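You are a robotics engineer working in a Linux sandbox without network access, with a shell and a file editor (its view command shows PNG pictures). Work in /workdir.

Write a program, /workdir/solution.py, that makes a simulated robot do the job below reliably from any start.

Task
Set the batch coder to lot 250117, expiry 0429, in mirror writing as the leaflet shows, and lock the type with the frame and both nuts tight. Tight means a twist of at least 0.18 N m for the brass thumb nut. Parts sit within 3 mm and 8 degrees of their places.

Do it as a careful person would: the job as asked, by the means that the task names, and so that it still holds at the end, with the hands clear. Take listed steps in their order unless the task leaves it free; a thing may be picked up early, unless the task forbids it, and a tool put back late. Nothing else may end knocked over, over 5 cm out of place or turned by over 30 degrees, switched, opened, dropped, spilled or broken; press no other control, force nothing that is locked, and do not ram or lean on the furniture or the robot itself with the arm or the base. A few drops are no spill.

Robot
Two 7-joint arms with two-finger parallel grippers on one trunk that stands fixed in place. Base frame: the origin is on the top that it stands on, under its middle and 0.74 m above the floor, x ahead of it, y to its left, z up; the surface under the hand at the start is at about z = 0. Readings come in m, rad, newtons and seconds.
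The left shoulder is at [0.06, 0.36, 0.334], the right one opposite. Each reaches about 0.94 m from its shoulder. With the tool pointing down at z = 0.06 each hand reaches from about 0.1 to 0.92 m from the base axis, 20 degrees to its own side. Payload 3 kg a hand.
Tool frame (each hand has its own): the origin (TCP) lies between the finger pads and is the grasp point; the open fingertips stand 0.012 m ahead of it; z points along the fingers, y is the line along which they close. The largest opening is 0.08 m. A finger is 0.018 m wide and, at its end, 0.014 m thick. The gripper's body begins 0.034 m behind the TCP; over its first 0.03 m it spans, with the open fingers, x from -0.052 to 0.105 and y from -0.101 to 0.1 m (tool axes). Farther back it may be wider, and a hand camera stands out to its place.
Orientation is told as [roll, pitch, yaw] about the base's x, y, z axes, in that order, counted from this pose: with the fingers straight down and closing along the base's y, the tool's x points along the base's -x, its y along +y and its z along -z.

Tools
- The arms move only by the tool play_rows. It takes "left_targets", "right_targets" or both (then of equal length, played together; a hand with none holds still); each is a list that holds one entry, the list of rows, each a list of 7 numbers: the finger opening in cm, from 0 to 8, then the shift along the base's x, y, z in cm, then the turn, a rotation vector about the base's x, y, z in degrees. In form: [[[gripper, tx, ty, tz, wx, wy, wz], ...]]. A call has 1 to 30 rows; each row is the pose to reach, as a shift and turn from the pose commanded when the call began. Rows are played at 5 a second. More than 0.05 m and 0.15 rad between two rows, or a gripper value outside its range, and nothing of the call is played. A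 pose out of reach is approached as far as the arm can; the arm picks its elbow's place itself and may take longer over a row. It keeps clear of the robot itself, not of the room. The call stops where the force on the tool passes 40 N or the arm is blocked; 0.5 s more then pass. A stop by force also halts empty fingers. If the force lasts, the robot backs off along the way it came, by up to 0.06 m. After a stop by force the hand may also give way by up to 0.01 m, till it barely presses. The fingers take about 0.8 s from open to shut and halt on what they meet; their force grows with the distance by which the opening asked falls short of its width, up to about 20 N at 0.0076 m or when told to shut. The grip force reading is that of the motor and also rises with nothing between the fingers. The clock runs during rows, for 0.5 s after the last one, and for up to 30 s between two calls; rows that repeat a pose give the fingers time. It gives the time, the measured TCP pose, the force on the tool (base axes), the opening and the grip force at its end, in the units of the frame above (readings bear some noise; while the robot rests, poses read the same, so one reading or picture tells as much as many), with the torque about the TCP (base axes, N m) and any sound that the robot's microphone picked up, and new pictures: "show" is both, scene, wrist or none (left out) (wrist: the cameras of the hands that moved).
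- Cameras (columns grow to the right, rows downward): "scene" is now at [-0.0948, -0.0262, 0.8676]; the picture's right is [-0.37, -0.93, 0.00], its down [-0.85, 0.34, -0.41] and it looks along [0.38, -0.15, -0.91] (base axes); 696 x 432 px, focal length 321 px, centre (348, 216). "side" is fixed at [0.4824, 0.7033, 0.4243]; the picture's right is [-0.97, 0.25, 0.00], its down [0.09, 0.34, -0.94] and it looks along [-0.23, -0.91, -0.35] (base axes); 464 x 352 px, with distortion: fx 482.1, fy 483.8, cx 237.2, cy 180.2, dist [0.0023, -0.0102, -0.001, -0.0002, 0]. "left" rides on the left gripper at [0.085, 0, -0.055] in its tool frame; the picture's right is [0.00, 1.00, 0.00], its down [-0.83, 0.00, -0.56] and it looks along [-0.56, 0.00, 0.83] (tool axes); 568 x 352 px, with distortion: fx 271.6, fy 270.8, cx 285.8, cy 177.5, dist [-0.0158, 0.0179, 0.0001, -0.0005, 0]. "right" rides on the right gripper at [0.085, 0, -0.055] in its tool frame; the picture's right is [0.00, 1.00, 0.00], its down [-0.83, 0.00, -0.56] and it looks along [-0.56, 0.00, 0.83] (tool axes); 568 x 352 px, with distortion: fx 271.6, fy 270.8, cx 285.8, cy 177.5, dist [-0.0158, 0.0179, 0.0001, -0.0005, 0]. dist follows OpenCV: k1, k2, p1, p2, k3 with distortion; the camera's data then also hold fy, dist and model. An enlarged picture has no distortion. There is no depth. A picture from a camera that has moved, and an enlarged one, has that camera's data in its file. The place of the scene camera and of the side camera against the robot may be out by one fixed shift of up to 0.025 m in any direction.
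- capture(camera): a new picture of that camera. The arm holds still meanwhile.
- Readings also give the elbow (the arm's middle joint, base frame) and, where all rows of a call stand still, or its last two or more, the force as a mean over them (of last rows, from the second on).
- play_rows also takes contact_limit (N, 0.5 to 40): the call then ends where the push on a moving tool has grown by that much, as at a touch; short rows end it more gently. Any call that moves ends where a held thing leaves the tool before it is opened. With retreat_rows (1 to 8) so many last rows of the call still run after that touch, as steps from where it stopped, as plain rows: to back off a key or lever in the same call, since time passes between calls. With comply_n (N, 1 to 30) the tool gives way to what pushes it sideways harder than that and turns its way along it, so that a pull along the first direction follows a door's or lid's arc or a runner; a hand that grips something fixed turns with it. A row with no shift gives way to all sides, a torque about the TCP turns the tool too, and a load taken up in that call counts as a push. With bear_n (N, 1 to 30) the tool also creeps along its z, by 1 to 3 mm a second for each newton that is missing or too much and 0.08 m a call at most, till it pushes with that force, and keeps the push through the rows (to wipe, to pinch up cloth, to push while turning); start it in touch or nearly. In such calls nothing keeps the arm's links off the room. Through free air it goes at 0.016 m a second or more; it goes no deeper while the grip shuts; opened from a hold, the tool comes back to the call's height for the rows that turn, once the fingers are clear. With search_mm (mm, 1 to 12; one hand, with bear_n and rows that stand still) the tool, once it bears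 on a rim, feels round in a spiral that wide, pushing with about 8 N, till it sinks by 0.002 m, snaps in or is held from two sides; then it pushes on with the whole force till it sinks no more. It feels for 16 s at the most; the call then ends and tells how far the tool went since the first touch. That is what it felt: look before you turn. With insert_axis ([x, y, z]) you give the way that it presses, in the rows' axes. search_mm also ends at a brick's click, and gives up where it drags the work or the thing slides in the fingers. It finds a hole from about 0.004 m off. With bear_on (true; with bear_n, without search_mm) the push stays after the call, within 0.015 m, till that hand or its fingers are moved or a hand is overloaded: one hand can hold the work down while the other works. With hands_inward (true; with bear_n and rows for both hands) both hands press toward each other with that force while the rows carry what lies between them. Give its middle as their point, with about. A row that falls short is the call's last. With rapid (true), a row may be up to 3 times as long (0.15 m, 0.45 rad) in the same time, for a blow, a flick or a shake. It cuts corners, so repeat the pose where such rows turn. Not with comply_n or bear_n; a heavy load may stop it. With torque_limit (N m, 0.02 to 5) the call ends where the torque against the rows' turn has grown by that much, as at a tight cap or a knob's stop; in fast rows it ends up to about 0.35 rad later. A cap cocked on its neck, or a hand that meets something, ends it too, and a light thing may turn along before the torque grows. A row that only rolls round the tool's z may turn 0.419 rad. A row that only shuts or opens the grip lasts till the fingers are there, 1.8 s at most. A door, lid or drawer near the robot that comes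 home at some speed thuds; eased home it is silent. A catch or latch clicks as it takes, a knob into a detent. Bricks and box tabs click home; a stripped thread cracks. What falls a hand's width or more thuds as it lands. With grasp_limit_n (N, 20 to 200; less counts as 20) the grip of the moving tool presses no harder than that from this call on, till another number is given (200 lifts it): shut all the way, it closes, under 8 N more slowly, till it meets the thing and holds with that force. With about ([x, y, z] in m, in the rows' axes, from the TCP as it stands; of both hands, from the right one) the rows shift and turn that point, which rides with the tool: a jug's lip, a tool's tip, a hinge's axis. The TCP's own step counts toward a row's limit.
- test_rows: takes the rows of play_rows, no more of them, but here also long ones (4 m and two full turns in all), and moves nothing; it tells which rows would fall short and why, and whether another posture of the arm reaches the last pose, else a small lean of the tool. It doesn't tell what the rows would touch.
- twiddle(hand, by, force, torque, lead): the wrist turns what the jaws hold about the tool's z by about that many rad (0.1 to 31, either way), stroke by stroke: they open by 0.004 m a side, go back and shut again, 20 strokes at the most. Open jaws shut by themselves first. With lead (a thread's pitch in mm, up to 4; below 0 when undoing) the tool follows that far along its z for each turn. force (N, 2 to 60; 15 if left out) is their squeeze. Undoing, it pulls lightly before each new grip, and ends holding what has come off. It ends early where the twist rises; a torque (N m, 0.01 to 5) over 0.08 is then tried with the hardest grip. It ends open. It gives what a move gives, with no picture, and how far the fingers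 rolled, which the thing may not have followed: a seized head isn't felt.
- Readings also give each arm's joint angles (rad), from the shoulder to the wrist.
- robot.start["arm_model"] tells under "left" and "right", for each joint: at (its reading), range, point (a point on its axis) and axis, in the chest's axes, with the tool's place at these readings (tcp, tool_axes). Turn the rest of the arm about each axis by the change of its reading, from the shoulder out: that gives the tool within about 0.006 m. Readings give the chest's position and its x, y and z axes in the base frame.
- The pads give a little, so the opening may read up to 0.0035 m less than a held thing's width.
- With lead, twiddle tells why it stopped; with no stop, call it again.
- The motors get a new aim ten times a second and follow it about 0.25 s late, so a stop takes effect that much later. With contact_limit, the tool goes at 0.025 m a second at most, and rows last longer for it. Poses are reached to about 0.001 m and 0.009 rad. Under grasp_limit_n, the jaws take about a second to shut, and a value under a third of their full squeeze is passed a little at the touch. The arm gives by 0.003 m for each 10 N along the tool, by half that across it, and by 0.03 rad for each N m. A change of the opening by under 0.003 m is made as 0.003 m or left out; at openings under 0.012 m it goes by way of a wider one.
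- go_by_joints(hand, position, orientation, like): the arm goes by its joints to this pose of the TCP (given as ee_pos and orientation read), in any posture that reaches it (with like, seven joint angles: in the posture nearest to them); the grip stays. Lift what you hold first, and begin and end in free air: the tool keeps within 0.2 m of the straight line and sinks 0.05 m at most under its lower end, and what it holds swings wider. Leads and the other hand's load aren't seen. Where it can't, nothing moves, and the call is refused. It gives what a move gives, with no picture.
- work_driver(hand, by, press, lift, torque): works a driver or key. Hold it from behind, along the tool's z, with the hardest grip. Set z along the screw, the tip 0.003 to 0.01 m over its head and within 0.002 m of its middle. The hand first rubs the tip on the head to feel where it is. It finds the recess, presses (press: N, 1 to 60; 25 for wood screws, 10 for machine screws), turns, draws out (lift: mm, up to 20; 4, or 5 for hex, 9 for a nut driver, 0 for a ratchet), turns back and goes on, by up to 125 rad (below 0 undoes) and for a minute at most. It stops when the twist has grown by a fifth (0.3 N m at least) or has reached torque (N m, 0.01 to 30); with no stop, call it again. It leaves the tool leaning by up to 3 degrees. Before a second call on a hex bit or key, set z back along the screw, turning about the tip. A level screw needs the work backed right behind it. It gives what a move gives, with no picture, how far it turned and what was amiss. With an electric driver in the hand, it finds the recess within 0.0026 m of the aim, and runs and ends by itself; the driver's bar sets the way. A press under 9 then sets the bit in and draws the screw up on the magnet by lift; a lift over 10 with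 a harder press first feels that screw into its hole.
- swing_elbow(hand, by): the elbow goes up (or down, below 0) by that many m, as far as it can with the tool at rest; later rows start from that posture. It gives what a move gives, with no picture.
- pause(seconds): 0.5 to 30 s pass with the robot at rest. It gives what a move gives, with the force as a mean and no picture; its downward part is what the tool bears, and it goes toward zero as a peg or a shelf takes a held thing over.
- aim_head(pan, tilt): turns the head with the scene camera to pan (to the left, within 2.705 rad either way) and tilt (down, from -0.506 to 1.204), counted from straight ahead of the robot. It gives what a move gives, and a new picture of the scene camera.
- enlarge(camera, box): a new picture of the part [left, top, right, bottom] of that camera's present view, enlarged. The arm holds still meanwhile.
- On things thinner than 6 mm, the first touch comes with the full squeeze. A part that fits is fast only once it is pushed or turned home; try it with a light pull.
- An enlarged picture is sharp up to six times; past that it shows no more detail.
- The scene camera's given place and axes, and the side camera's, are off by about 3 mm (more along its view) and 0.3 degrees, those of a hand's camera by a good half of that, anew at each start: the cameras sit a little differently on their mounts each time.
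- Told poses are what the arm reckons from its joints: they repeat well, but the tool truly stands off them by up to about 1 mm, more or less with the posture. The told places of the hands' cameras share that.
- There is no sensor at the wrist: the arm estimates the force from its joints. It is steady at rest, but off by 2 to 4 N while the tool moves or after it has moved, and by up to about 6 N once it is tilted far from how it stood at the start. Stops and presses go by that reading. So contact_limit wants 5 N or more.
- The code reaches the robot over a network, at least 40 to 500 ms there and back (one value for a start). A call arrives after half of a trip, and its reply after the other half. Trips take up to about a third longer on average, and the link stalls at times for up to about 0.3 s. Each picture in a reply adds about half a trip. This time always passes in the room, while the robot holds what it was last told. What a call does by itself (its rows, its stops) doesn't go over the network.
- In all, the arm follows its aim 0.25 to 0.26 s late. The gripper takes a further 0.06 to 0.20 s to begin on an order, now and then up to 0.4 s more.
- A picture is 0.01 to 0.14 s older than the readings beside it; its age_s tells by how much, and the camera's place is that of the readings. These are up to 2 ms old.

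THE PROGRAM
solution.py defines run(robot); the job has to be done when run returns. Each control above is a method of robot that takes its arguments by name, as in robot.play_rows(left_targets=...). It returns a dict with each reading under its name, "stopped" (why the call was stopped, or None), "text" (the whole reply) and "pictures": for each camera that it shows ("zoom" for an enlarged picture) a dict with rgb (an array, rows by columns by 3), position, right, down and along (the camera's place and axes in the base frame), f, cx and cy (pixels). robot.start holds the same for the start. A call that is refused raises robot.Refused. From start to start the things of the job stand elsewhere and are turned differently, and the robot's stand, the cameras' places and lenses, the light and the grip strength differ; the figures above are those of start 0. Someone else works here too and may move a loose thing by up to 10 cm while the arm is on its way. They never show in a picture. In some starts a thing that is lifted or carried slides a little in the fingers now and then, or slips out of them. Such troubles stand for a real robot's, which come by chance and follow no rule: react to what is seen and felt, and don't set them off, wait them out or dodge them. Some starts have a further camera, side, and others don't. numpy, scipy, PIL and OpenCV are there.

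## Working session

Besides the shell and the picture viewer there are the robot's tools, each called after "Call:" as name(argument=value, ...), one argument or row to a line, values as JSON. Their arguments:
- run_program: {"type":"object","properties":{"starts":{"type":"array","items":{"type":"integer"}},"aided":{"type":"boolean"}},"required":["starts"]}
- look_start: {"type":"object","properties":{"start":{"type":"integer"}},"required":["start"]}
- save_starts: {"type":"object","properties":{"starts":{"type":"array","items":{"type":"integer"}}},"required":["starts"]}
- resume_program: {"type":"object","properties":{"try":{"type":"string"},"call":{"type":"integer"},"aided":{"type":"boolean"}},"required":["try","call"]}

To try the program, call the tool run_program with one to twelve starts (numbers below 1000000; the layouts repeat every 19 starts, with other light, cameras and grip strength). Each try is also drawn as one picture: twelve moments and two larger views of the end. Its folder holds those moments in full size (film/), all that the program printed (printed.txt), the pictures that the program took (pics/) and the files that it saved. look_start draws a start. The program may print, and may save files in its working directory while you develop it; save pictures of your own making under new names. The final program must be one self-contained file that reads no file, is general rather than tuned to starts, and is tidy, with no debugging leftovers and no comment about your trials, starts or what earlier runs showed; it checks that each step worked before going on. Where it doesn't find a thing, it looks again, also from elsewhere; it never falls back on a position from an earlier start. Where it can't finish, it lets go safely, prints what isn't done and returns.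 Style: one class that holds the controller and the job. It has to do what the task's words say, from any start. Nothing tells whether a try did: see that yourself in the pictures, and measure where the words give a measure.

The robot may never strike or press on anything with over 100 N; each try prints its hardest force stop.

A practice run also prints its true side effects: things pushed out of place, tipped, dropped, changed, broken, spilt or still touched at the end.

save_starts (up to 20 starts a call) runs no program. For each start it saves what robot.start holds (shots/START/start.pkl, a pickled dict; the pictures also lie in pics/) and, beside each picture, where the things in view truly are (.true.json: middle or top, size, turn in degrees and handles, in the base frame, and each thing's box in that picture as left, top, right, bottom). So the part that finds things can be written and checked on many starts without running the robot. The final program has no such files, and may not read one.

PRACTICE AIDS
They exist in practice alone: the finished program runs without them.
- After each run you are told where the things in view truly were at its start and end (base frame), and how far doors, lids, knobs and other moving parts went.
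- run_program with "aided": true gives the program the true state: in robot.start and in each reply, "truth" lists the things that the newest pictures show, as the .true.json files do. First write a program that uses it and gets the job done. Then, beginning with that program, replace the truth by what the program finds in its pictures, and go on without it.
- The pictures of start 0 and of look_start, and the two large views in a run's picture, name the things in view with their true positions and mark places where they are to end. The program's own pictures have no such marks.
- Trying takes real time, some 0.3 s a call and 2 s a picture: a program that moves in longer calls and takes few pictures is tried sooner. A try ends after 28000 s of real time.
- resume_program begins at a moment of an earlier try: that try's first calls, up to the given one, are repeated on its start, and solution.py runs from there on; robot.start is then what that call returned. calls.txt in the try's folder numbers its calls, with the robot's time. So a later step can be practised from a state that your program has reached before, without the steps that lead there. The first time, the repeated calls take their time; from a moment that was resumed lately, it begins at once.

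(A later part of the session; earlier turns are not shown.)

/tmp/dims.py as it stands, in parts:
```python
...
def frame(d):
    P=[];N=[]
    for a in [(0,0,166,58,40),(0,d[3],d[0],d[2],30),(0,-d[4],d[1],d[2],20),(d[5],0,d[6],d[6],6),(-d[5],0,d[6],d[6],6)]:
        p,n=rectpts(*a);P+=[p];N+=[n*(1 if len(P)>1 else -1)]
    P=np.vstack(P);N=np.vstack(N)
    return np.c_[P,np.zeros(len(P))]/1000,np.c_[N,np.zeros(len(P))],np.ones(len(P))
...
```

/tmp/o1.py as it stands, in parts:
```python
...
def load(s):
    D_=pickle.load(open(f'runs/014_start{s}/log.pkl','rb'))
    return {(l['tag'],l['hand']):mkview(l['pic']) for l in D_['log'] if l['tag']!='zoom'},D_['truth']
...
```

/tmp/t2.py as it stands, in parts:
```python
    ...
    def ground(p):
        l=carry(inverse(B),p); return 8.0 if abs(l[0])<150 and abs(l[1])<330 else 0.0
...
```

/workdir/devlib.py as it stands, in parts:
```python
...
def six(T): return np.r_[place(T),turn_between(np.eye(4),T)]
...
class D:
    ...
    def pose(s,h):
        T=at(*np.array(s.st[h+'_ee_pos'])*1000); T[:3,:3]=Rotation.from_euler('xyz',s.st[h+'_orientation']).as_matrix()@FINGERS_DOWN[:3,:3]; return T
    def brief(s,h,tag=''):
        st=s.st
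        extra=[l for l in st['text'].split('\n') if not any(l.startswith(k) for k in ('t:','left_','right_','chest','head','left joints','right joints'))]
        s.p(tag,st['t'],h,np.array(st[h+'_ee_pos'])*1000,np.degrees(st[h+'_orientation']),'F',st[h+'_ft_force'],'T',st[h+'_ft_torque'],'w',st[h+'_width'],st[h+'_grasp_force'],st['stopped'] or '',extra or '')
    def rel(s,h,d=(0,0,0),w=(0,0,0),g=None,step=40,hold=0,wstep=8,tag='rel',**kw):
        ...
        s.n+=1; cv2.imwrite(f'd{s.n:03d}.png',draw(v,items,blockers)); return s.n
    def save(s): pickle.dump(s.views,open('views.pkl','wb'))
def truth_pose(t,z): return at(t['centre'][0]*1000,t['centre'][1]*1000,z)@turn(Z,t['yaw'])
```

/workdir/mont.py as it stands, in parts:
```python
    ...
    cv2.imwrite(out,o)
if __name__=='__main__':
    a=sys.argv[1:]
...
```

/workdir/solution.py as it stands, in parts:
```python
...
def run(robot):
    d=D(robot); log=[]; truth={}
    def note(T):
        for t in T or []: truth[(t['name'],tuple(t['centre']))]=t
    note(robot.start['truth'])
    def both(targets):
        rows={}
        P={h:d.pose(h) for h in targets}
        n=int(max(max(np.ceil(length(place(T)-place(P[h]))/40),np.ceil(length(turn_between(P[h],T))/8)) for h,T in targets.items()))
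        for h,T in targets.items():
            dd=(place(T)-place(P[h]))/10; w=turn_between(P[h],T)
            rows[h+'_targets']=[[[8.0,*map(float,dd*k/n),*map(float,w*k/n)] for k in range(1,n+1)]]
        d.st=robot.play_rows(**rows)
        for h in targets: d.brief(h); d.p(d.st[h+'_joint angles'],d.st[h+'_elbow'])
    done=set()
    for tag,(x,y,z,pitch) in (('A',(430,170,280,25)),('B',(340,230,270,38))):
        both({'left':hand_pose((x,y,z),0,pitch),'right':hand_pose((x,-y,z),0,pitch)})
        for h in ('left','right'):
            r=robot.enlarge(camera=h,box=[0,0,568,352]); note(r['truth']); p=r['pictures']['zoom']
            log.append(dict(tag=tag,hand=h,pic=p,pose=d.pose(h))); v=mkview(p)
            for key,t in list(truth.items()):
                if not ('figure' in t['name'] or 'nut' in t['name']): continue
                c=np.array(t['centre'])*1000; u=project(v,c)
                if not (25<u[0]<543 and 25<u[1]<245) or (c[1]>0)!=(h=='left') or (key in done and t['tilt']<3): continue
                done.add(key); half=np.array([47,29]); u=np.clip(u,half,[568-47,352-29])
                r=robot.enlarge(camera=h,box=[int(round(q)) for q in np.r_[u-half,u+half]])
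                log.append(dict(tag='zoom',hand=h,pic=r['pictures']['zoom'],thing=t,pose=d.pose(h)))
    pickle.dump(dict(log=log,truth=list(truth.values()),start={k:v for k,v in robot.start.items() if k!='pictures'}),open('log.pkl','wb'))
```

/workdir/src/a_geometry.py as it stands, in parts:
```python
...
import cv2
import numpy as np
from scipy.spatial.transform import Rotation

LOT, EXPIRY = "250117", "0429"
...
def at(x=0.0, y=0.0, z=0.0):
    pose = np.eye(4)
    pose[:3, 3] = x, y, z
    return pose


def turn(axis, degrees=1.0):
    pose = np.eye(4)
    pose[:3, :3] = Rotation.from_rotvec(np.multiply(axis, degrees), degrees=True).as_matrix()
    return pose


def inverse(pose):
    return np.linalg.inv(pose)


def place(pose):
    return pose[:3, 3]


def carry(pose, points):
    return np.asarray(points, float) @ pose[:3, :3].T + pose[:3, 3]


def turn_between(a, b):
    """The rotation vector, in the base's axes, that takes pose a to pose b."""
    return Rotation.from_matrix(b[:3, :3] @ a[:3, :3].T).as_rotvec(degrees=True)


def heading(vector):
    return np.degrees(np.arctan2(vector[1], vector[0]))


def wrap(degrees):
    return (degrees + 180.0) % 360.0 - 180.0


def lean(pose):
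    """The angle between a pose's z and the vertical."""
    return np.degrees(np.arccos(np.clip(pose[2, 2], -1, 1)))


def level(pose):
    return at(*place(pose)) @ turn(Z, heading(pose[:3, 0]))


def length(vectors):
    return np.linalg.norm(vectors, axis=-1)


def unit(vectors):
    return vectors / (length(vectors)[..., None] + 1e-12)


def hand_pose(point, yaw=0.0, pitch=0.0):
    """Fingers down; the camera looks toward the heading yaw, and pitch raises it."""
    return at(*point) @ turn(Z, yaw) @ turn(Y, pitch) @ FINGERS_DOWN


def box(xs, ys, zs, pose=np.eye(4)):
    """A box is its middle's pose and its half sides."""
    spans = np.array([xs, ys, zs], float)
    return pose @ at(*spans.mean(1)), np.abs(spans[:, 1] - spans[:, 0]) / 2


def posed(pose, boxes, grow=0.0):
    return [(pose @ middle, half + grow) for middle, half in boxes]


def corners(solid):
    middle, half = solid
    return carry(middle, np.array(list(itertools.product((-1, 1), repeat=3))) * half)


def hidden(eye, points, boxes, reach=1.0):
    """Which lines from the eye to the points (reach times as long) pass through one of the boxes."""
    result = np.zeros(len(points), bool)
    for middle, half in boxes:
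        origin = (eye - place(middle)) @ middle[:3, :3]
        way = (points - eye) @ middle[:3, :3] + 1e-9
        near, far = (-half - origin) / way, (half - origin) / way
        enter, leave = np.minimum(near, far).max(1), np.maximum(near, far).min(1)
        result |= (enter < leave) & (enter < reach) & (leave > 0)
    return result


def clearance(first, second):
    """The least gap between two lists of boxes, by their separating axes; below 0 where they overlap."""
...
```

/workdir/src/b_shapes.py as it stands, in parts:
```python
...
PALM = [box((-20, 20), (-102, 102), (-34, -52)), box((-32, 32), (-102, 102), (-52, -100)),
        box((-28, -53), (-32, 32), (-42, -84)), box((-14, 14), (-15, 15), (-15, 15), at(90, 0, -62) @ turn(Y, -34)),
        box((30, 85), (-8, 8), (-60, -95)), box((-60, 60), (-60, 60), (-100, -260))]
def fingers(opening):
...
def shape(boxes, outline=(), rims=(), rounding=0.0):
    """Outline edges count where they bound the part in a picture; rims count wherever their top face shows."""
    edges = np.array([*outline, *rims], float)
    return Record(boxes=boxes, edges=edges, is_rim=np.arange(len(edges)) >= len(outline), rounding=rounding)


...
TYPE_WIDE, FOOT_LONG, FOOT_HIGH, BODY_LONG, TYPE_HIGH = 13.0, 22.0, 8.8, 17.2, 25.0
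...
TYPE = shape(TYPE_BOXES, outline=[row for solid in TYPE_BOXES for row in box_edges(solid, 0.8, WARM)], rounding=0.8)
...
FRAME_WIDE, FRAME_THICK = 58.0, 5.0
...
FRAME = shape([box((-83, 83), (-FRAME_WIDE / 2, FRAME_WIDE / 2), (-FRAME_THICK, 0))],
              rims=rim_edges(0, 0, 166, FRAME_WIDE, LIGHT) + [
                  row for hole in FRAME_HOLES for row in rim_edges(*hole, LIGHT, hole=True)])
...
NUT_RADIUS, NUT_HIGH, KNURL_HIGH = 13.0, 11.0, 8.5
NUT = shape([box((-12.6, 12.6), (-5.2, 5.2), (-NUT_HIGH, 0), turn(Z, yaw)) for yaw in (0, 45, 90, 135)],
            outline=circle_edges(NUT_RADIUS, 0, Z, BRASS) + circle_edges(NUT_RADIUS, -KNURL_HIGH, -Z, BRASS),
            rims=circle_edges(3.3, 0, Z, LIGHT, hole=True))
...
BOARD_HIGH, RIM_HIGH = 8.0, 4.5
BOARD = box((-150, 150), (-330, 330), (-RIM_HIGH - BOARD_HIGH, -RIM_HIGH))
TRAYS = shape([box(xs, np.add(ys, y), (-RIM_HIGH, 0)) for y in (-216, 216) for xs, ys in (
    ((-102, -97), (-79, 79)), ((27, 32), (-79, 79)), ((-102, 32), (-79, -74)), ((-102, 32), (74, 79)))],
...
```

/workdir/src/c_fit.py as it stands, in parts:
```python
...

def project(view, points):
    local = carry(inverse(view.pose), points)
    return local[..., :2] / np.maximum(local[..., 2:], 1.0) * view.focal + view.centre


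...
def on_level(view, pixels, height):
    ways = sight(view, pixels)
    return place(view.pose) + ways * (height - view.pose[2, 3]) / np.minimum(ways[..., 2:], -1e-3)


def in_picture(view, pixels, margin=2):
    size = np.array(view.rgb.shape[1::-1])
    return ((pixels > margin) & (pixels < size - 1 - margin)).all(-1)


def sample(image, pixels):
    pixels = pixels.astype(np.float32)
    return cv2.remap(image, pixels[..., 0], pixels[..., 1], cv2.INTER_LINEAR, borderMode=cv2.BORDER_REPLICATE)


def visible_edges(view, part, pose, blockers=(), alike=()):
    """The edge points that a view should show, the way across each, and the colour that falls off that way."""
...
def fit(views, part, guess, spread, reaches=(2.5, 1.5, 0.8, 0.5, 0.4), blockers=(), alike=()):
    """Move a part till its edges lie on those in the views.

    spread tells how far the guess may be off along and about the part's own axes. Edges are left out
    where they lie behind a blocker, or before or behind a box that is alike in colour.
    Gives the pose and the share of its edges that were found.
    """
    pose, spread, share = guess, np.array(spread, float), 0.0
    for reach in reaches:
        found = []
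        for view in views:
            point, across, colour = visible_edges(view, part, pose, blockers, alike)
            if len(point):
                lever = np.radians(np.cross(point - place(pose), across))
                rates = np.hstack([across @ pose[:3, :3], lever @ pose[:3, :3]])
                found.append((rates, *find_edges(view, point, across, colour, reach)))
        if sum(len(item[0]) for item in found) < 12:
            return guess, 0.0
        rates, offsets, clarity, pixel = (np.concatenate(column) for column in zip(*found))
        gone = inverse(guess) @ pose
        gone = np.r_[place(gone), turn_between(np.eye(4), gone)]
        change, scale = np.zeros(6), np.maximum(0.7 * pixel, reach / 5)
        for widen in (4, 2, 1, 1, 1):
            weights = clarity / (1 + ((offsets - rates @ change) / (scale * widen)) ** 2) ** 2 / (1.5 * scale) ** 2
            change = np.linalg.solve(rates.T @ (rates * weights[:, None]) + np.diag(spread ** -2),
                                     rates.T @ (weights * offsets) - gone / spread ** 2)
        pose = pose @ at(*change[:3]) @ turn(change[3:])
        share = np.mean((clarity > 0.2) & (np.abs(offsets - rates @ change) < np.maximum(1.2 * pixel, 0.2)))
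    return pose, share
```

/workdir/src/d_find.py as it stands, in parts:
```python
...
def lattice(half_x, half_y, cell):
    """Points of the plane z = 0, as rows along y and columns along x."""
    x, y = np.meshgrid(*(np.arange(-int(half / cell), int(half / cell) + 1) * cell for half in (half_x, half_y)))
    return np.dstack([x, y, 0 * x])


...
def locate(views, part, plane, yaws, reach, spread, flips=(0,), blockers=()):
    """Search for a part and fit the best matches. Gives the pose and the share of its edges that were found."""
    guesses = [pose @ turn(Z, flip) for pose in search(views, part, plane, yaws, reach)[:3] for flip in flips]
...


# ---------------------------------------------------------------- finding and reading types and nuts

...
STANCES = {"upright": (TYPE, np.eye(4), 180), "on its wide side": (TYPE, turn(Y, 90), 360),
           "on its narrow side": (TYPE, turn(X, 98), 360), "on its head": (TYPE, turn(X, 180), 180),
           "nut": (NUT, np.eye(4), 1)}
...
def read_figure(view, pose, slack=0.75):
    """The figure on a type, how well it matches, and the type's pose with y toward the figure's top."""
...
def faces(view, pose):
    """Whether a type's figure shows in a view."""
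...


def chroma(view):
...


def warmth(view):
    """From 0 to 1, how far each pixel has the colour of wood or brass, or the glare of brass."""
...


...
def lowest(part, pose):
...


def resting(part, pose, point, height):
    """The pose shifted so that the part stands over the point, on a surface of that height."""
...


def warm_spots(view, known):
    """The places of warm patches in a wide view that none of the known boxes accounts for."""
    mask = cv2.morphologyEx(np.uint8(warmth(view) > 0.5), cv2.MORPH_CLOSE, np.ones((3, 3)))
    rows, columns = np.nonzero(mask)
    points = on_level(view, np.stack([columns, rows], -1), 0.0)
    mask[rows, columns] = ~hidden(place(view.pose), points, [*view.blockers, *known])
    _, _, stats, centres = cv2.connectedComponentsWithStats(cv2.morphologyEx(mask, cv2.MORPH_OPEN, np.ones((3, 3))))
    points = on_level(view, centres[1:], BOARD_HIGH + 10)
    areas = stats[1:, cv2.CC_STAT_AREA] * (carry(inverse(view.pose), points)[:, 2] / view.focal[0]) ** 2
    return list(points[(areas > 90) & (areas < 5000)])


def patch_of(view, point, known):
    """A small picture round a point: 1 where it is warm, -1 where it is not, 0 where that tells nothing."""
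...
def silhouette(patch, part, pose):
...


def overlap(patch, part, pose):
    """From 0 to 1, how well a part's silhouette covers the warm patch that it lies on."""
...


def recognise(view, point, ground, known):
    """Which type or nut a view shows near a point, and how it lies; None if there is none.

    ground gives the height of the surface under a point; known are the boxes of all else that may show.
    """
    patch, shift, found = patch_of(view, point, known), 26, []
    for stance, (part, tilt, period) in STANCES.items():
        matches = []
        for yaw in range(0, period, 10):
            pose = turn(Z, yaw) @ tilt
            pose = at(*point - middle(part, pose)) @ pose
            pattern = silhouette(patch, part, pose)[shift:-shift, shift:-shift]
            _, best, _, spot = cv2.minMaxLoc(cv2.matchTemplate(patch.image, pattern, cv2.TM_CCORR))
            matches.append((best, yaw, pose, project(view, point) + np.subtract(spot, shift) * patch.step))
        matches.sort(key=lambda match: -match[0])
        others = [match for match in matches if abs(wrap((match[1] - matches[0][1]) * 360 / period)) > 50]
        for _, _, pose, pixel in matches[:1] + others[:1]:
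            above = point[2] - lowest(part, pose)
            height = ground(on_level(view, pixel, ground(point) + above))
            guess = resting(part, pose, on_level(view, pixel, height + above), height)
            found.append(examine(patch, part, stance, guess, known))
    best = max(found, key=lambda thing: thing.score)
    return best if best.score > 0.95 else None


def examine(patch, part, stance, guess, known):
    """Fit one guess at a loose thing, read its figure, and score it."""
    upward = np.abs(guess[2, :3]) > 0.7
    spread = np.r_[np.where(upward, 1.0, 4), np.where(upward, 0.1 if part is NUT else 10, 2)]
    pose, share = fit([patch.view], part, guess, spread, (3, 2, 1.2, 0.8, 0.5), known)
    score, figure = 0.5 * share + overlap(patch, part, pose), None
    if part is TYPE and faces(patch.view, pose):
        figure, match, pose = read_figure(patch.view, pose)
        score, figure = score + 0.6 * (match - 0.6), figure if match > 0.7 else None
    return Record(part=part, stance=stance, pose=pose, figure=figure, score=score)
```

View /workdir/v/rails.png

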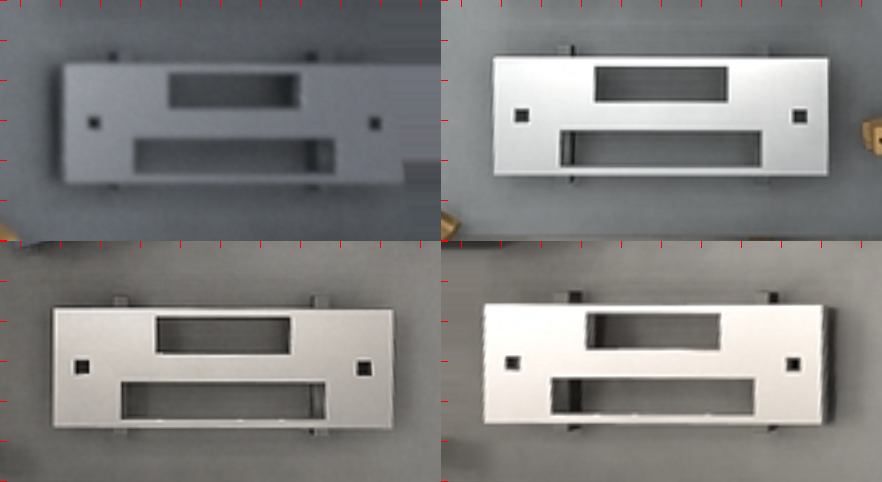

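```bash
cd /workdir && df -h . | tail -1; ls runs/014_start9/pics | head -5; head -5 runs/014_start9/calls.txt | cut -c1-200
python3 - <<'E'
import re
p='/workdir/src/a_geometry.py'; s=open(p).read()
s=s.replace("import numpy as np\n","import numpy as np\nfrom scipy.optimize import least_squares\n")
s=s.replace('''def heading(vector):''','''def six(pose):
    """A pose as its shift and its rotation vector."""
    return np.r_[place(pose), turn_between(np.eye(4), pose)]


def from_six(numbers):
    return at(*numbers[:3]) @ turn(numbers[3:6])


def heading(vector):''')
s=s.replace('''def hidden(eye,''','''def top_of(solid):
    middle, half = solid
    return middle[2, 3] + np.abs(middle[2, :3]) @ half


def distance(points, solid):
    middle, half = solid
    return length(np.maximum(np.abs(carry(inverse(middle), points)) - half, 0))


def hidden(eye,''')
open(p,'w').write(s)

p='/workdir/src/b_shapes.py'; s=open(p).read()
s=s.replace('''TRAYS = shape(''','''RAILS = [box((50, 120), (y - 3, y + 3), (-RIM_HIGH, 3.5)) for y in (-50, 50)]
TRAYS = shape(''')
open(p,'w').write(s)

p='/workdir/src/c_fit.py'; s=open(p).read()
s=s.replace('''        gone = inverse(guess) @ pose
        gone = np.r_[place(gone), turn_between(np.eye(4), gone)]
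''','''        gone = six(inverse(guess) @ pose)
''').replace("pose = pose @ at(*change[:3]) @ turn(change[3:])","pose = pose @ from_six(change)")
s=s.replace('''def project(view, points):''','''def lens_of(picture):
    """The pose, focal lengths and centre of the camera that took a picture."""
    pose = at(*np.multiply(picture["position"], 1000))
    pose[:3, :3] = Rotation.from_matrix(np.transpose([picture[key] for key in ("right", "down", "along")])).as_matrix()
    return Record(pose=pose, focal=np.array([picture["f"], picture.get("fy", picture["f"])]),
                  centre=np.array([picture["cx"], picture["cy"]]) - 0.5, size=np.array(picture["rgb"].shape[1::-1]))


def project(view, points):''')
s=s.replace('''    size = np.array(view.rgb.shape[1::-1])
    return ((pixels > margin) & (pixels < size - 1 - margin)).all(-1)''','''    return ((pixels > margin) & (pixels < view.size - 1 - margin)).all(-1)''')
open(p,'w').write(s)

p='/workdir/src/d_find.py'; s=open(p).read()
a=s.index('def recognise('); b=s.index('def examine(')
s=s[:a]+'''def footings(view, pixel, above, supports):
    """Where the middle of a thing seen at a pixel may be, and the height of what it then stands on."""
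    for solid in supports:
        height = top_of(solid)
        point = on_level(view, pixel, height + above)
        if distance(point - above * Z, solid) < 2:
            yield point, height
            if height < BOARD_HIGH + 1:
                return


def recognise(view, point, supports, known):
    """Which type or nut a view shows near a point, and how it lies; None if there is none.

    supports are the boxes that it may stand on, the highest first; known are those of all else that is warm.
    """
    patch, shift, found = patch_of(view, point, known), 26, []
    for stance, (part, tilt, period) in STANCES.items():
        matches = []
        for yaw in range(0, period, 10):
            pose = turn(Z, yaw) @ tilt
            pose = at(*point - middle(part, pose)) @ pose
            pattern = silhouette(patch, part, pose)[shift:-shift, shift:-shift]
            _, best, _, spot = cv2.minMaxLoc(cv2.matchTemplate(patch.image, pattern, cv2.TM_CCORR))
            matches.append((best, yaw, pose, project(view, point) + np.subtract(spot, shift) * patch.step))
        matches.sort(key=lambda match: -match[0])
        others = [match for match in matches if abs(wrap((match[1] - matches[0][1]) * 360 / period)) > 50]
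        for _, _, pose, pixel in matches[:1] + others[:1]:
            for spot, height in footings(view, pixel, point[2] - lowest(part, pose), supports):
                found.append(examine(patch, part, stance, resting(part, pose, spot, height), height, known))
    best = max(found, key=lambda thing: thing.score, default=None)
    return best if best and best.score > 0.95 else None


def examine(patch, part, stance, guess, ground, known):
    """Fit one guess at a loose thing, read its figure, and score it."""
    upward = np.abs(guess[2, :3]) > 0.7
    spread = np.r_[np.where(upward, 1.0, 4), np.where(upward, 0.1 if part is NUT else 10, 2)]
    pose, share = fit([patch.view], part, guess, spread, (3, 2, 1.2, 0.8, 0.5), known)
    score, figure = 0.5 * share + overlap(patch, part, pose) - 0.1 * (stance == "on its head"), None
    if part is TYPE and faces(patch.view, pose):
        figure, match, pose = read_figure(patch.view, pose)
        score, figure = score + 0.6 * (match - 0.6), figure if match > 0.7 else None
    return Record(part=part, stance=stance, pose=pose, ground=ground, figure=figure, score=score, looks=0)


def has_gone(view, thing, blockers):
    """Whether a view shows the place of a type or nut, and shows it empty."""
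    centre = middle(thing.part, thing.pose)
    points = centre + lattice(6, 6, 3).reshape(-1, 3)
    pixels = project(view, points)
    if not in_picture(view, pixels, 10).all() or hidden(place(view.pose), points, [*view.blockers, *blockers]).any():
        return False
    return sample(warmth(view), pixels[None]).mean() < 0.15
'''
open(p,'w').write(s)
E
cat > src/e_plan.py <<'E'


# ---------------------------------------------------------------- ways and grasps

SIDES = {"left": 1, "right": -1}
TABLE = box((-900, 900), (-900, 900), (-50, 0))
ROOM = [TABLE, box((-80, 70), (-45, 45), (0, 900))] + [solid for side in (-1, 1) for solid in (
    box((-100, 125), (290 * side, 430 * side), (0, 330)), box((-900, 900), (600 * side, 700 * side), (0, 900)))]
PAD = 6.0  # how far the middle of the pads stands ahead of the tool's origin
LOWEST_PITCH = -33  # any lower, and the camera meets the board


def azimuth(hand, pose):
    return heading(carry(pose, -200 * Z) - [60, 360 * SIDES[hand], 0])


def yaw_of(pose):
    return heading(pose[:3, 1]) - 90


def twist(hand, pose):
    """How far the last joint is turned when a hand has this pose."""
    return (SIDES[hand] * (yaw_of(pose) - azimuth(hand, pose)) + 205) % 360 - 205


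def effort(hand, pose):
    """A cost for turning the wrist nearly to its end, and for reaching over to the other hand's side."""
    turned = twist(hand, pose)
    return max(0, turned - 100, -188 - turned) / 4 + max(0, -SIDES[hand] * pose[1, 3]) / 100


def steps(start, end, swing=0.0, stride=45.0):
    """Poses from one to another, a row apart, that turn by swing about the vertical on the way."""
    shift, tilt = place(end) - place(start), turn_between(turn(Z, swing) @ start, end)
    count = int(max(length(shift) / stride, (abs(swing) + length(tilt)) / 8)) + 1
    return [at(*place(start) + share * shift) @ turn(Z, swing * (share - 1)) @ turn(tilt, share) @ turn(Z, swing)
            @ at(*-place(start)) @ start for share in np.arange(1, count + 1) / count]


def route(hand, start, end, solids, obstacles):
    """Up, across and down again, as low as leaves room for the solids that ride with the hand."""
    swing = wrap(azimuth(hand, end) - azimuth(hand, start)) + SIDES[hand] * (twist(hand, end) - twist(hand, start))
    best, best_room = None, -np.inf
    for height in (92, 130, 180, 250, 330):
        first, last = (at(z=max(0, height - pose[2, 3])) @ pose for pose in (start, end))
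        shift = at(*place(last) - place(first))
        turned, shifted = inverse(shift) @ last, shift @ first
        for way in (steps(first, last, swing), steps(first, turned, swing) + steps(turned, last),
                    steps(first, shifted) + steps(shifted, last, swing)):
            room = min(clearance(posed(pose, solids), obstacles) for pose in way)
            if room > best_room + 2:
                best, best_room = steps(start, first) + [first] + way + [last] + steps(last, end), room
            if best_room > 10:
                return best
    return best


def as_rows(start, poses, opening):
    rows, last = [], np.zeros(3)
    for pose in poses:
        way = turn_between(start, pose)
        last = way if length(way - last) < 180 else way - 360 * unit(way)
        rows.append([opening / 10, *((place(pose) - place(start)) / 10).tolist(), *last.tolist()])
    return rows


def has_room(pose, opening, ground, obstacles, margin):
    """Whether a hand can stand there; only its fingers may come near the ground."""
    raised = [solid for solid in obstacles if top_of(solid) > ground + 1]
    return (clearance(posed(pose, fingers(opening)), raised) > margin
            and clearance(posed(pose, PALM), obstacles) > margin + 3)


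def settled(pose):
    """A pose turned by the least angle that sets one of its axes upright."""
    up = pose[:3, np.abs(pose[2, :3]).argmax()]
    up = up * np.sign(up[2])
    return at(*place(pose)) @ turn(unit(np.cross(up, Z)), np.degrees(np.arccos(min(up[2], 1)))) @ at(*-place(pose)) @ pose


def upright_pitch(held):
    """The pitch of the hand at which a held type stands upright."""
    return np.degrees(np.arctan2(held[0, 2], -held[2, 2]))


def holds(thing):
    """The ways to hold a thing: the axis to close along, the point between the pads, the width there, a cost."""
    if thing.part is NUT:
        return [(carry(turn(Z, yaw), Y), -Z, 2 * NUT_RADIUS, 0) for yaw in range(0, 180, 15)]
    if thing.part is FRAME:
        return [(Y, [x, 0, 0.5], FRAME_WIDE, abs(x) / 10) for x in (0, -15, 15, -28, 28)]
    height, long = {"upright": (23, BODY_LONG), "on its head": (4, FOOT_LONG)}.get(thing.stance, (19.5, BODY_LONG))
    options = [(X, height * Z, TYPE_WIDE, 0), (Y, height * Z, long, 0), (Z, 0.5 * TYPE_HIGH * Z, TYPE_HIGH, 0.5)]
    return [option for option in options if abs(thing.pose[2, :3] @ option[0]) < 0.5]


def grasps(thing):
    """The poses in which a hand may take a thing, and whether it could then fit it, tilt it or only move it."""
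    pose, is_type = settled(thing.pose), thing.part is TYPE
    pitches = {"frame": (0,), "nut": (0, -20), "upright": (0, -20)}.get(thing.stance, (46, 40, 0, 20, -20))
    points = np.vstack([corners(solid) for solid in posed(pose, thing.part.boxes)])
    for (axis, point, width, cost), flip, pitch in itertools.product(holds(thing), (0, 180), pitches):
        tool = hand_pose(carry(thing.pose, point), heading(pose[:3, :3] @ axis) - 90 + flip, pitch) @ at(z=-PAD)
        tips = min(corners(solid)[:, 2].min() for solid in posed(tool, fingers(0)))
        tool = at(z=max(0, thing.ground + 1.3 - tips)) @ tool
        held = inverse(tool) @ pose
        if not is_type or thing.stance == "upright":
            use = "fit" if pitch == 0 and (not is_type or axis is Y) else "move"
        else:
            use = "tilt" if pitch > 30 and axis is not Z and (abs(upright_pitch(held)) < 60 or pose[2, 2] < -0.9) else "move"
        for skew in (0, -11, 11, -22, 22) if is_type else (0,):
            skewed = at(*place(tool)) @ turn(Z, skew) @ at(*-place(tool)) @ tool
            span = 2 * np.abs((points - place(tool)) @ skewed[:3, 1]).max()
            for gap, margin, risk in ((6, 3, 0), (2.5, 1, 2)):
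                yield Record(use=use, pose=skewed, held=held, width=width, span=span, opening=span + 2 * gap,
                             margin=margin, cost=cost + risk + abs(skew) / 8 + abs(pitch - 46 * (use == "tilt")) / 15)


def ranked_grasps(thing, goals, obstacles, hands):
    """The grasps for which there is room, the best first; goals are the poses in which the thing is to be fitted."""
    options = []
    for grasp, hand in itertools.product(grasps(thing), hands):
        cost, use = grasp.cost + effort(hand, grasp.pose), grasp.use
        if use == "fit":
            extra, goal = min(((effort(hand, goal @ inverse(grasp.held)), goal) for goal in goals), key=lambda o: o[0])
            options.append(Record(**{**vars(grasp), "hand": hand, "cost": cost + extra, "goal": goal}))
        if use != "fit" or thing.part is TYPE:
            use = "move" if use == "fit" else use
            options.append(Record(**{**vars(grasp), "hand": hand, "cost": cost + 4.5 * (use == "move"), "use": use}))
    return (grasp for grasp in sorted(options, key=lambda grasp: grasp.cost)
            if has_room(grasp.pose, grasp.opening, thing.ground, obstacles, grasp.margin))


def stroke_yaws(stud):
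    """The hand's yaws, on the holder, between which the fingers pass the types as they turn a nut."""
    return (80, -8) if stud[0] < 0 else (8, -80)
E
```

```text
/dev/vda        252G  1.9G   80G   3% /
000_left.json
000_left.png
000_right.json
000_right.png
000_scene.json
1 2.2 s play_rows
2 2.4 s enlarge
3 2.6 s enlarge
4 2.8 s enlarge
5 3.1 s enlarge
```

```bash
cd /workdir && python3 - <<'E'
p='/workdir/src/e_plan.py'; s=open(p).read()
a=s.index('def settled('); b=s.index('def upright_pitch(')
s=s[:a]+'''def turned_about(point, rotation, pose):
    return at(*point) @ rotation @ at(*-point) @ pose


def swung(pose, point, old, new):
    """A pose turned about a point by the least angle that takes one direction to another."""
    return turned_about(point, turn(unit(np.cross(old, new)), np.degrees(np.arccos(min(old @ new, 1)))), pose)


def settled(pose):
    """A pose with its most upright axis set truly upright."""
    up = pose[:3, np.abs(pose[2, :3]).argmax()]
    return swung(pose, place(pose), up * np.sign(up[2]), Z)


'''+s[b:]
a=s.index('def grasps('); b=s.index('def ranked_grasps(')
s=s[:a]+'''def use_of(thing, axis, pitch, held):
    """Whether a hand that holds a thing so can fit it, can tilt it toward upright, or can only move it."""
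    if thing.part is not TYPE or thing.stance == "upright":
        return "fit" if pitch == 0 and axis is not X else "move"
    toward_foot = abs(upright_pitch(held)) < 65 or thing.stance == "on its head"
    return "tilt" if pitch > 30 and axis is not Z and toward_foot else "move"


def grasps(thing):
    """The poses in which a hand may take a thing. Fingers that close askew on a type turn it straight."""
    pose = settled(thing.pose) if np.abs(thing.pose[2, :3]).max() > 0.998 else thing.pose
    pitches = {"frame": (0,), "nut": (0, -20), "upright": (0, -20)}.get(thing.stance, (46, 40, 20, 0, -20))
    points = np.vstack([corners(solid) for solid in posed(thing.pose, thing.part.boxes)])
    for (axis, point, width, cost), flip, pitch in itertools.product(holds(thing), (0, 180), pitches):
        point, across = carry(thing.pose, point), pose[:3, :3] @ axis
        tool = hand_pose(point, heading(across) - 90 + flip, pitch) @ at(z=-PAD)
        tips = min(corners(solid)[:, 2].min() for solid in posed(tool, fingers(0)))
        tool = at(z=max(0, thing.ground + 1.3 - tips)) @ tool
        held = inverse(tool) @ swung(pose, point, across, unit(across * [1, 1, 0]))
        use = use_of(thing, axis, pitch, held)
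        for skew in (0, -11, 11, -22, 22) if thing.part is TYPE else (0,):
            askew = turned_about(point, turn(Z, skew), tool)
            span = 2 * np.abs((points - point) @ askew[:3, 1]).max()
            for gap, margin, risk in ((6, 3, 0), (2.5, 1, 2)):
                yield Record(use=use, pose=askew, held=held, width=width, span=span, opening=span + 2 * gap,
                             margin=margin, cost=cost + risk + abs(skew) / 8 + abs(pitch - 46 * (use == "tilt")) / 15)


'''+s[b:]
s=s.replace('''    return [at(*place(start) + share * shift) @ turn(Z, swing * (share - 1)) @ turn(tilt, share) @ turn(Z, swing)
            @ at(*-place(start)) @ start for share in np.arange(1, count + 1) / count]
''','''    return [at(*share * shift) @ turned_about(
        place(start), turn(Z, swing * (share - 1)) @ turn(tilt, share) @ turn(Z, swing), start)
        for share in np.arange(1, count + 1) / count]
''')
open(p,'w').write(s)
E
cat > src/f_job.py <<'E'


# ---------------------------------------------------------------- the controller and the job

SURVEY = [(430, 170, 280, 25), (340, 230, 270, 38)]  # x, y to the hand's own side, z, pitch
FURTHER_SURVEY = [(330, 60, 230, 36), (500, 100, 240, 30), (470, 380, 260, 30), (320, 400, 250, 40)]
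FRAME_SEAT, NUT_SEAT = 6.0, 17.0  # the heights of their tops over the holder, once they are home
TRIES = 6


class BatchCoder:
    """One hand works at a time, and the other waits aside. A step that goes wrong raises RuntimeError."""

    def __init__(self, robot):
        self.robot, self.readings = robot, robot.start
        self.cameras = {}
        for self.hand in SIDES:
            camera = self.cameras[self.hand] = lens_of(robot.start["pictures"][self.hand])
            camera.mount, camera.error, camera.tint = inverse(self.pose()) @ camera.pose, np.eye(4), 0.0
        self.aim, self.opening, self.held = self.pose(), 80.0, None
        self.board = self.leaflet = self.holder = self.frame = None
        self.things, self.fitted = [], []
        self.chance = np.random.default_rng(0)

    def run(self):
        todo = [("finding the holder and the frame", self.find_bench)]
        todo += [(f"type {k + 1}, a {pocket.figure}", self.set_type, pocket) for k, pocket in enumerate(POCKETS)]
        todo += [("the frame", self.set_frame)]
        todo += [(f"nut {k + 1}", self.set_nut, np.array([x, 0, 0])) for k, x in enumerate((-STUD_X, STUD_X))]
        while todo and self.attempt(*todo[0]):
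            todo.pop(0)
        self.attempt("clearing the hands", self.clear_hands)
        print("Not done: " + "; ".join(step[0] for step in todo) if todo else "The coder is set and locked.")

    def attempt(self, name, step, *arguments):
        for count in range(TRIES):
            try:
                if count:
                    self.recover()
                step(*arguments)
                return True
            except (RuntimeError, self.robot.Refused) as trouble:
                print(f"Trouble with {name}: {trouble}")
        return False

    def recover(self):
        """Lay down what is held, and see anew where the loose things are."""
        self.let_go()
        if self.frame:
            self.survey(SURVEY)

    def let_go(self):
        if self.held:
            self.move(at(z=max(0, 92 - self.aim[2, 3])) @ self.aim)
            self.put_down()
        else:
            self.grip(max(self.opening, min(80, self.width() + 4)))
            self.move(at(z=max(0, 92 - self.aim[2, 3])) @ self.aim)

    def clear_hands(self):
        self.let_go()
        self.park()

    # ------------------------------------------------------------ moving

    def pose(self):
        pose = at(*np.multiply(self.readings[f"{self.hand}_ee_pos"], 1000))
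        pose[:3, :3] = Rotation.from_euler("xyz", self.readings[f"{self.hand}_orientation"]).as_matrix()
        return pose @ FINGERS_DOWN

    def width(self):
        return 1000 * self.readings[f"{self.hand}_width"]

    def play(self, poses, **options):
        """Play rows through the poses. Gives why they were stopped, or None."""
        for first in range(0, len(poses), 20):
            rows = as_rows(self.aim, poses[first:first + 20], self.opening)
            self.readings = self.robot.play_rows(**{f"{self.hand}_targets": [rows]}, **options)
            stopped = self.readings["stopped"]
            self.aim = self.pose() if stopped or "bear_n" in options else poses[first + len(rows) - 1]
            if self.held and self.width() < self.held.width - 3:
                self.held = None
                raise RuntimeError("it slipped out of the fingers")
            if stopped:
                return stopped
        return None

    def follow(self, poses):
        """Go through free air. The readings scatter about the pose commanded, so they only mend its reckoning."""
        stopped = self.play(poses)
        miss = six(inverse(self.aim) @ self.pose())
        if stopped or length(miss[:3]) > 6 or length(miss[3:]) > 4:
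            self.aim = self.pose()
            raise RuntimeError(stopped or "the arm fell short")
        self.aim = self.aim @ from_six(0.3 * miss)

    def move(self, pose):
        self.follow(steps(self.aim, pose))

    def feel(self, pose, limit=9):
        """Move slowly till something is touched. Gives how far from the pose the hand ends."""
        self.play(steps(self.aim, pose, stride=5), contact_limit=limit)
        return length(place(pose) - place(self.pose()))

    def grip(self, opening):
        self.opening = opening
        self.play([self.aim], grasp_limit_n=50)

    def way_to(self, pose, start=None):
        solids = PALM + fingers(self.opening or self.width())
        if self.held:
            solids += posed(self.held.pose, self.held.thing.part.boxes)
        return route(self.hand, self.aim if start is None else start, pose, solids, self.obstacles())

    def travel(self, pose):
        self.follow(self.way_to(pose))

    def can_reach(self, *poses):
        ways = [self.way_to(end, start) for start, end in zip((self.aim, *poses), poses)]
        stride = sum(map(len, ways)) // 24 + 1
        rows = as_rows(self.aim, [pose for way in ways for pose in way[::-stride][::-1]], self.opening)
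        try:
            return "fall short" not in self.robot.test_rows(**{f"{self.hand}_targets": [rows]})["text"]
        except self.robot.Refused:
            return False

    def park(self):
        self.travel(hand_pose((380, 450 * SIDES[self.hand], 480)))

    def use(self, hand):
        """Let a hand take over, and undo what twist its upper arm has gathered."""
        if hand != self.hand:
            self.park()
            self.hand, self.opening = hand, 80.0
            self.aim, self.opening = self.pose(), min(80.0, self.width())
        if abs(self.readings[f"{hand}_joint angles"][2]) > 1.0:
            rest = hand_pose((420, 300 * SIDES[hand], 380))
            self.travel(rest)
            like = np.radians([-SIDES[hand] * azimuth(hand, rest), -15, 0, 120, 0, 75, twist(hand, rest)])
            self.readings = self.robot.go_by_joints(
                hand=hand, position=(place(rest) / 1000).tolist(), orientation=[0, 0, 0], like=like.tolist())
            self.aim = self.pose()

    # ------------------------------------------------------------ what stands where

    def fitted_boxes(self, *parts):
        return [solid for part, pose in self.fitted if part in parts for solid in posed(self.holder @ pose, part.boxes)]

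    def loose_boxes(self, grow=0.0, but=None):
        return [solid for thing in self.things if thing is not but for solid in posed(thing.pose, thing.part.boxes, grow)]

    def frame_boxes(self):
        """The frame while it lies loose."""
        return [] if self.frame.pose is None else posed(self.frame.pose, FRAME.boxes)

    def obstacles(self, but=None):
        if not self.frame:
            return ROOM
        return (ROOM + posed(self.board, [BOARD, *RAILS, *TRAYS.boxes]) + posed(self.leaflet, LEAFLET.boxes, 2)
                + posed(self.holder, HOLDER.boxes) + self.fitted_boxes(TYPE, FRAME, NUT) + self.loose_boxes(but=but)
                + (self.frame_boxes() if but is not self.frame else []))

    def supports(self):
        solids = posed(self.holder, HOLDER.boxes[:1]) + self.fitted_boxes(FRAME) + self.frame_boxes()
        return sorted(solids + posed(self.board, [BOARD]) + [TABLE], key=top_of, reverse=True)

    def warm_fixtures(self):
        """What has the colour of the loose things without being one."""
        return (posed(self.board, TRAYS.boxes, 2) + posed(self.leaflet, LEAFLET.boxes, 1)
                + posed(self.holder, STUDS, 2) + posed(np.eye(4), self.fitted_boxes(TYPE, NUT), 2))

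    # ------------------------------------------------------------ looking

    def look(self, points=None):
        """A picture from the working hand: all that its camera sees, or enlarged round some points."""
        camera = self.cameras[self.hand]
        centre = half = camera.size / 2
        if points is not None:
            camera.pose = self.pose() @ camera.mount @ camera.error
            pixels = project(camera, points)
            half = half * np.clip((np.ptp(pixels, axis=0) / camera.size).max(), 1 / 6, 1)
            centre = np.clip((pixels.min(0) + pixels.max(0)) / 2, half, camera.size - half)
        window = np.rint(np.r_[centre - half, centre + half]).astype(int).tolist()
        picture = self.robot.enlarge(camera=self.hand, box=window)["pictures"]["zoom"]
        view = lens_of(picture)
        view.hand_pose, view.told, view.pose = view.pose @ inverse(camera.mount), view.pose, view.pose @ camera.error
        view.smooth = cv2.GaussianBlur(np.float32(picture["rgb"]), (0, 0), 0.7)
        view.blockers, view.tint = posed(view.hand_pose, fingers(self.width()), 1.0), camera.tint
        return view

    def stops(self, stops):
        """Take each hand in turn to the stops on its side, the working hand first."""
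        for hand in sorted(SIDES, key=lambda hand: hand != self.hand):
            self.use(hand)
            self.opening = 80.0
            for x, y, z, pitch in stops:
                self.travel(hand_pose((x, y * SIDES[hand], z), pitch=pitch))
                yield hand

    def find_bench(self):
        self.frame, views = None, []
        for hand in SIDES:
            self.use(hand)
        for hand in self.stops(SURVEY):
            views.append((self.cameras[hand], self.look()))
            self.cameras[hand].tint = np.median(chroma(views[-1][1]))
        self.locate_holder([view for _, view in views])
        for hand in sorted(SIDES, key=lambda hand: hand != self.hand):
            self.calibrate(hand)
        for camera, view in views:
            view.pose = view.told @ camera.error
        views = [view for _, view in views]
        self.board, share = locate(views, TRAYS, at(320, 0, BOARD_HIGH + RIM_HIGH), range(-8, 9), (120, 200),
                                   [5, 5, 0.3, 0.1, 0.1, 2])
        if share < 0.3:
            raise RuntimeError("the board is not found")
        self.leaflet = locate_leaflet(views, self.board)
        self.locate_frame(views)
        self.survey(SURVEY)

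    def locate_holder(self, views):
        pose, share = locate(views, HOLDER, at(320, 0, BOARD_HIGH + HOLDER_HIGH), range(0, 180, 3), (200, 300),
                             [5, 5, 1, 0.5, 0.5, 3], (0, 180))
        if share < 0.3:
            raise RuntimeError("the holder is not found")
        self.holder = level(pose)

    def locate_frame(self, views):
        pose, share = locate(views, FRAME, at(350, 0, 21), range(0, 180, 3), (220, 350), [5, 5, 1, 0.5, 0.5, 3],
                             (0, 180), posed(self.holder, HOLDER.boxes))
        if share < 0.4:
            raise RuntimeError("the frame is not found")
        self.frame = Record(part=FRAME, stance="frame", pose=pose, ground=BOARD_HIGH, figure=None, looks=0)

    def calibrate(self, hand):
        """Find how a camera truly sits on its hand, from the holder as seen from three sides."""
        self.use(hand)
        camera, sightings = self.cameras[hand], []
        for yaw in (0, -90, -180):
            self.travel(hand_pose(place(self.holder) + 100 * Z, SIDES[hand] * yaw) @ at(x=10))
            view = self.look(carry(self.holder, corners(HOLDER.boxes[0]) * [1, 1, 0]))
            pose, share = fit([view], HOLDER, self.holder, [5, 5, 5, 2, 2, 2], (5, 4, 3, 2, 1, 0.6, 0.4),
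                              posed(self.holder, STUDS, 1))
            if share < 0.4:
                raise RuntimeError("the holder is not where it was")
            sightings.append((view.told, inverse(view.pose) @ pose))

        def holder(numbers):
            return at(*place(self.holder)[:2] + numbers[6:8], BOARD_HIGH + HOLDER_HIGH) @ turn(
                Z, heading(self.holder[:3, 0]) + numbers[8])

        def misses(numbers):
            return np.concatenate([numbers[:6] / [2, 2, 2, 0.2, 0.2, 0.2]] + [
                six(inverse(holder(numbers)) @ told @ from_six(numbers) @ seen) / [0.3, 0.3, 0.3, 0.15, 0.15, 0.1]
                for told, seen in sightings])

        best = least_squares(misses, np.zeros(9))
        if np.abs(best.fun).max() > 12:
            raise RuntimeError("the views of the holder disagree")
        camera.error, self.holder = from_six(best.x), holder(best.x)

    def survey(self, stops):
        for _ in self.stops(stops):
            self.scan()

    def scan(self):
        """Bring the list of loose things up to date with what the camera shows from where it stands."""
        view, tried = self.look(), []
        tall = posed(self.holder, HOLDER.boxes) + self.frame_boxes()
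        self.things = [thing for thing in self.things if not has_gone(view, thing, tall)]
        while len(tried) < 25:
            spots = [spot for spot in warm_spots(view, self.warm_fixtures() + self.loose_boxes(4))
                     if unit(place(view.pose) - spot)[2] > 0.72 and in_picture(view, project(view, spot), 14)
                     and abs(spot[1]) < 570 and all(length(spot - other) > 8 for other in tried)]
            if not spots:
                break
            tried.append(spots[0])
            self.identify(spots[0])

    def identify(self, point):
        """Look closely at a place, and note what stands there in place of what was thought to."""
        near = [thing for thing in self.things if length((middle(thing.part, thing.pose) - point)[:2]) < 10]
        self.things = [thing for thing in self.things if all(thing is not other for other in near)]
        view = self.look(point + 24 * np.vstack([np.eye(3), -np.eye(3)]))
        thing = recognise(view, point, self.supports(), self.warm_fixtures() + self.loose_boxes(1))
        if thing:
            centre = middle(thing.part, thing.pose)
            self.things = [other for other in self.things if length(middle(other.part, other.pose) - centre) > 11]
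            self.things.append(thing)
        return thing

    def find(self, part, figure=None):
        """The loose thing to go for: one that is known to be right, else a type that has not been read."""
        for stops in ([], SURVEY, FURTHER_SURVEY):
            if stops:
                self.survey(stops)
            options = [thing for thing in self.things if thing.part is part and (
                thing.figure == figure or thing.figure is None and (thing.stance != "upright" or thing.looks < 2))]
            if options:
                return min(options, key=lambda thing: (thing.figure != figure, thing.stance != "upright", -thing.score))
        raise RuntimeError("none is to be seen")

    def inspect(self, thing, grasp):
        """Look at a thing from close by. Gives what is there now, or None."""
        centre = middle(thing.part, thing.pose)
        yaw = heading(-thing.pose[:3, 2]) if "side" in thing.stance else yaw_of(grasp.pose)
        poses = [hand_pose(centre + back * Z, yaw + off) for back in (70, 110) for off in (0, 45, -45, 90, -90, 180)]
        for pose in poses:
            if (effort(self.hand, pose) <= effort(self.hand, grasp.pose) + 1
                    and has_room(pose, grasp.opening, 0, self.obstacles(), 5) and self.can_reach(pose)):
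                break
        else:
            raise RuntimeError("there is no room to look at it")
        self.opening = grasp.opening
        self.travel(pose)
        if thing is self.frame:
            return self.inspect_frame()
        seen = self.identify(centre)
        self.scan()
        if seen and seen.stance == thing.stance:
            seen.looks = thing.looks + 1
            seen.figure = seen.figure or (thing.figure if "side" in seen.stance else None)
        return seen

    def inspect_frame(self):
        view = self.look()
        pose, share = fit([view], FRAME, self.frame.pose, [4, 4, 1, 1, 1, 2], (5, 3, 2, 1, 0.6),
                          posed(self.holder, HOLDER.boxes) + self.loose_boxes(1))
        if share < 0.5:
            self.locate_frame([self.look() for _ in self.stops(SURVEY)])
            return None
        self.frame.pose = pose
        self.scan()
        return self.frame

    def look_at_work(self, points):
        """Measure where the holder stands, and how the held thing sits in the fingers."""
        part, types = self.held.thing.part, self.fitted_boxes(TYPE)
        own = [corners(solid) for solid in posed(self.pose() @ self.held.pose, part.boxes, 4)]
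        view = self.look(np.vstack([carry(self.holder, points), *own]))
        pose, share = refit_held(view, part, view.hand_pose @ self.held.pose, types)
        if share < 0.3:
            raise RuntimeError("it does not show in the fingers as it should")
        self.held.pose = inverse(view.hand_pose) @ pose
        self.refit_holder(view, posed(pose, part.boxes, 1.5))

    def refit_holder(self, view, blockers=()):
        blockers = [*blockers, *posed(self.holder, STUDS, 1), *posed(np.eye(4), self.fitted_boxes(TYPE, NUT), 1)]
        covered = self.fitted_boxes(FRAME)
        part, seat = (FRAME, at(z=FRAME_SEAT)) if covered else (HOLDER, at())
        pose, share = fit([view], part, self.holder @ seat, [2, 2, 0.5, 0.2, 0.2, 0.7], (3, 2, 1.2, 0.7, 0.5), blockers)
        if share < 0.3:
            raise RuntimeError("the holder is not where it was")
        self.holder = level(pose) @ inverse(seat)

    # ------------------------------------------------------------ picking up and putting down

    def choose_grasp(self, thing, goals, hands):
        for grasp in itertools.islice(ranked_grasps(thing, goals, self.obstacles(but=thing), hands), 40):
            self.use(grasp.hand)
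            onward = [at(z=30) @ grasp.goal @ inverse(grasp.held)] if grasp.use == "fit" else []
            if self.can_reach(grasp.pose, *onward):
                return grasp
        raise RuntimeError("there is no room to take hold of it")

    def take(self, part, figure, seats):
        """Pick up a thing so that it can be fitted, after standing it up or moving it if need be.

        seats are the poses on the holder that it may have. Gives the one to go for.
        """
        for _ in range(10):
            goals = [self.holder @ seat for seat in seats]
            thing = self.frame if part is FRAME else self.find(part, figure)
            seen = self.inspect(thing, self.choose_grasp(thing, goals, list(SIDES)))
            if not seen or seen.part is not part or length(middle(part, seen.pose) - middle(part, thing.pose)) > 25:
                continue
            if seen.figure != figure and (seen.figure or seen.stance == "upright"):
                continue
            grasp = self.choose_grasp(seen, goals, list(SIDES))
            self.pick(seen, grasp)
            if grasp.use == "fit":
                return inverse(self.holder) @ grasp.goal
            self.put_down(goals, grasp.use == "tilt")
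        raise RuntimeError("it could not be brought into a good hold")

    def pick(self, thing, grasp):
        self.opening = grasp.opening
        self.travel(at(z=35) @ grasp.pose)
        if self.feel(grasp.pose) > 2.5:
            raise RuntimeError("the fingers met something on the way down")
        self.grip(0)
        if not grasp.width - 3.5 < self.width() < grasp.span + 1:
            self.grip(grasp.opening)
            raise RuntimeError("the fingers did not close on it")
        self.held = Record(thing=thing, pose=grasp.held, width=min(self.width(), grasp.width), opening=grasp.opening)
        self.things = [other for other in self.things if other is not thing]
        if thing is self.frame:
            thing.pose = None
        self.move(at(z=35) @ self.aim)

    def put_down(self, goals=(), tilt=False):
        """Set the held thing on a free part of the board; with goals, where it can be taken in a better way."""
        held, obstacles = self.held, self.obstacles()
        part = held.thing.part
        pitch = upright_pitch(inverse(self.aim) @ turn(Z, yaw_of(self.aim)))
        if tilt:
            pitch = LOWEST_PITCH if held.thing.stance == "on its head" else max(LOWEST_PITCH, upright_pitch(held.pose))
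        for pose, thing in itertools.islice(self.landings(pitch, goals, obstacles), 12):
            if self.can_reach(pose):
                break
        else:
            raise RuntimeError("there is no room to put it down")
        self.travel(at(z=20) @ pose)
        if self.feel(at(z=-0.7) @ pose, 7) > 8:
            raise RuntimeError("it met something on the way down")
        self.release(min(80, held.width + 12), 45)
        if part is FRAME:
            self.frame = thing
        else:
            self.things.append(thing)

    def landings(self, pitch, goals, obstacles):
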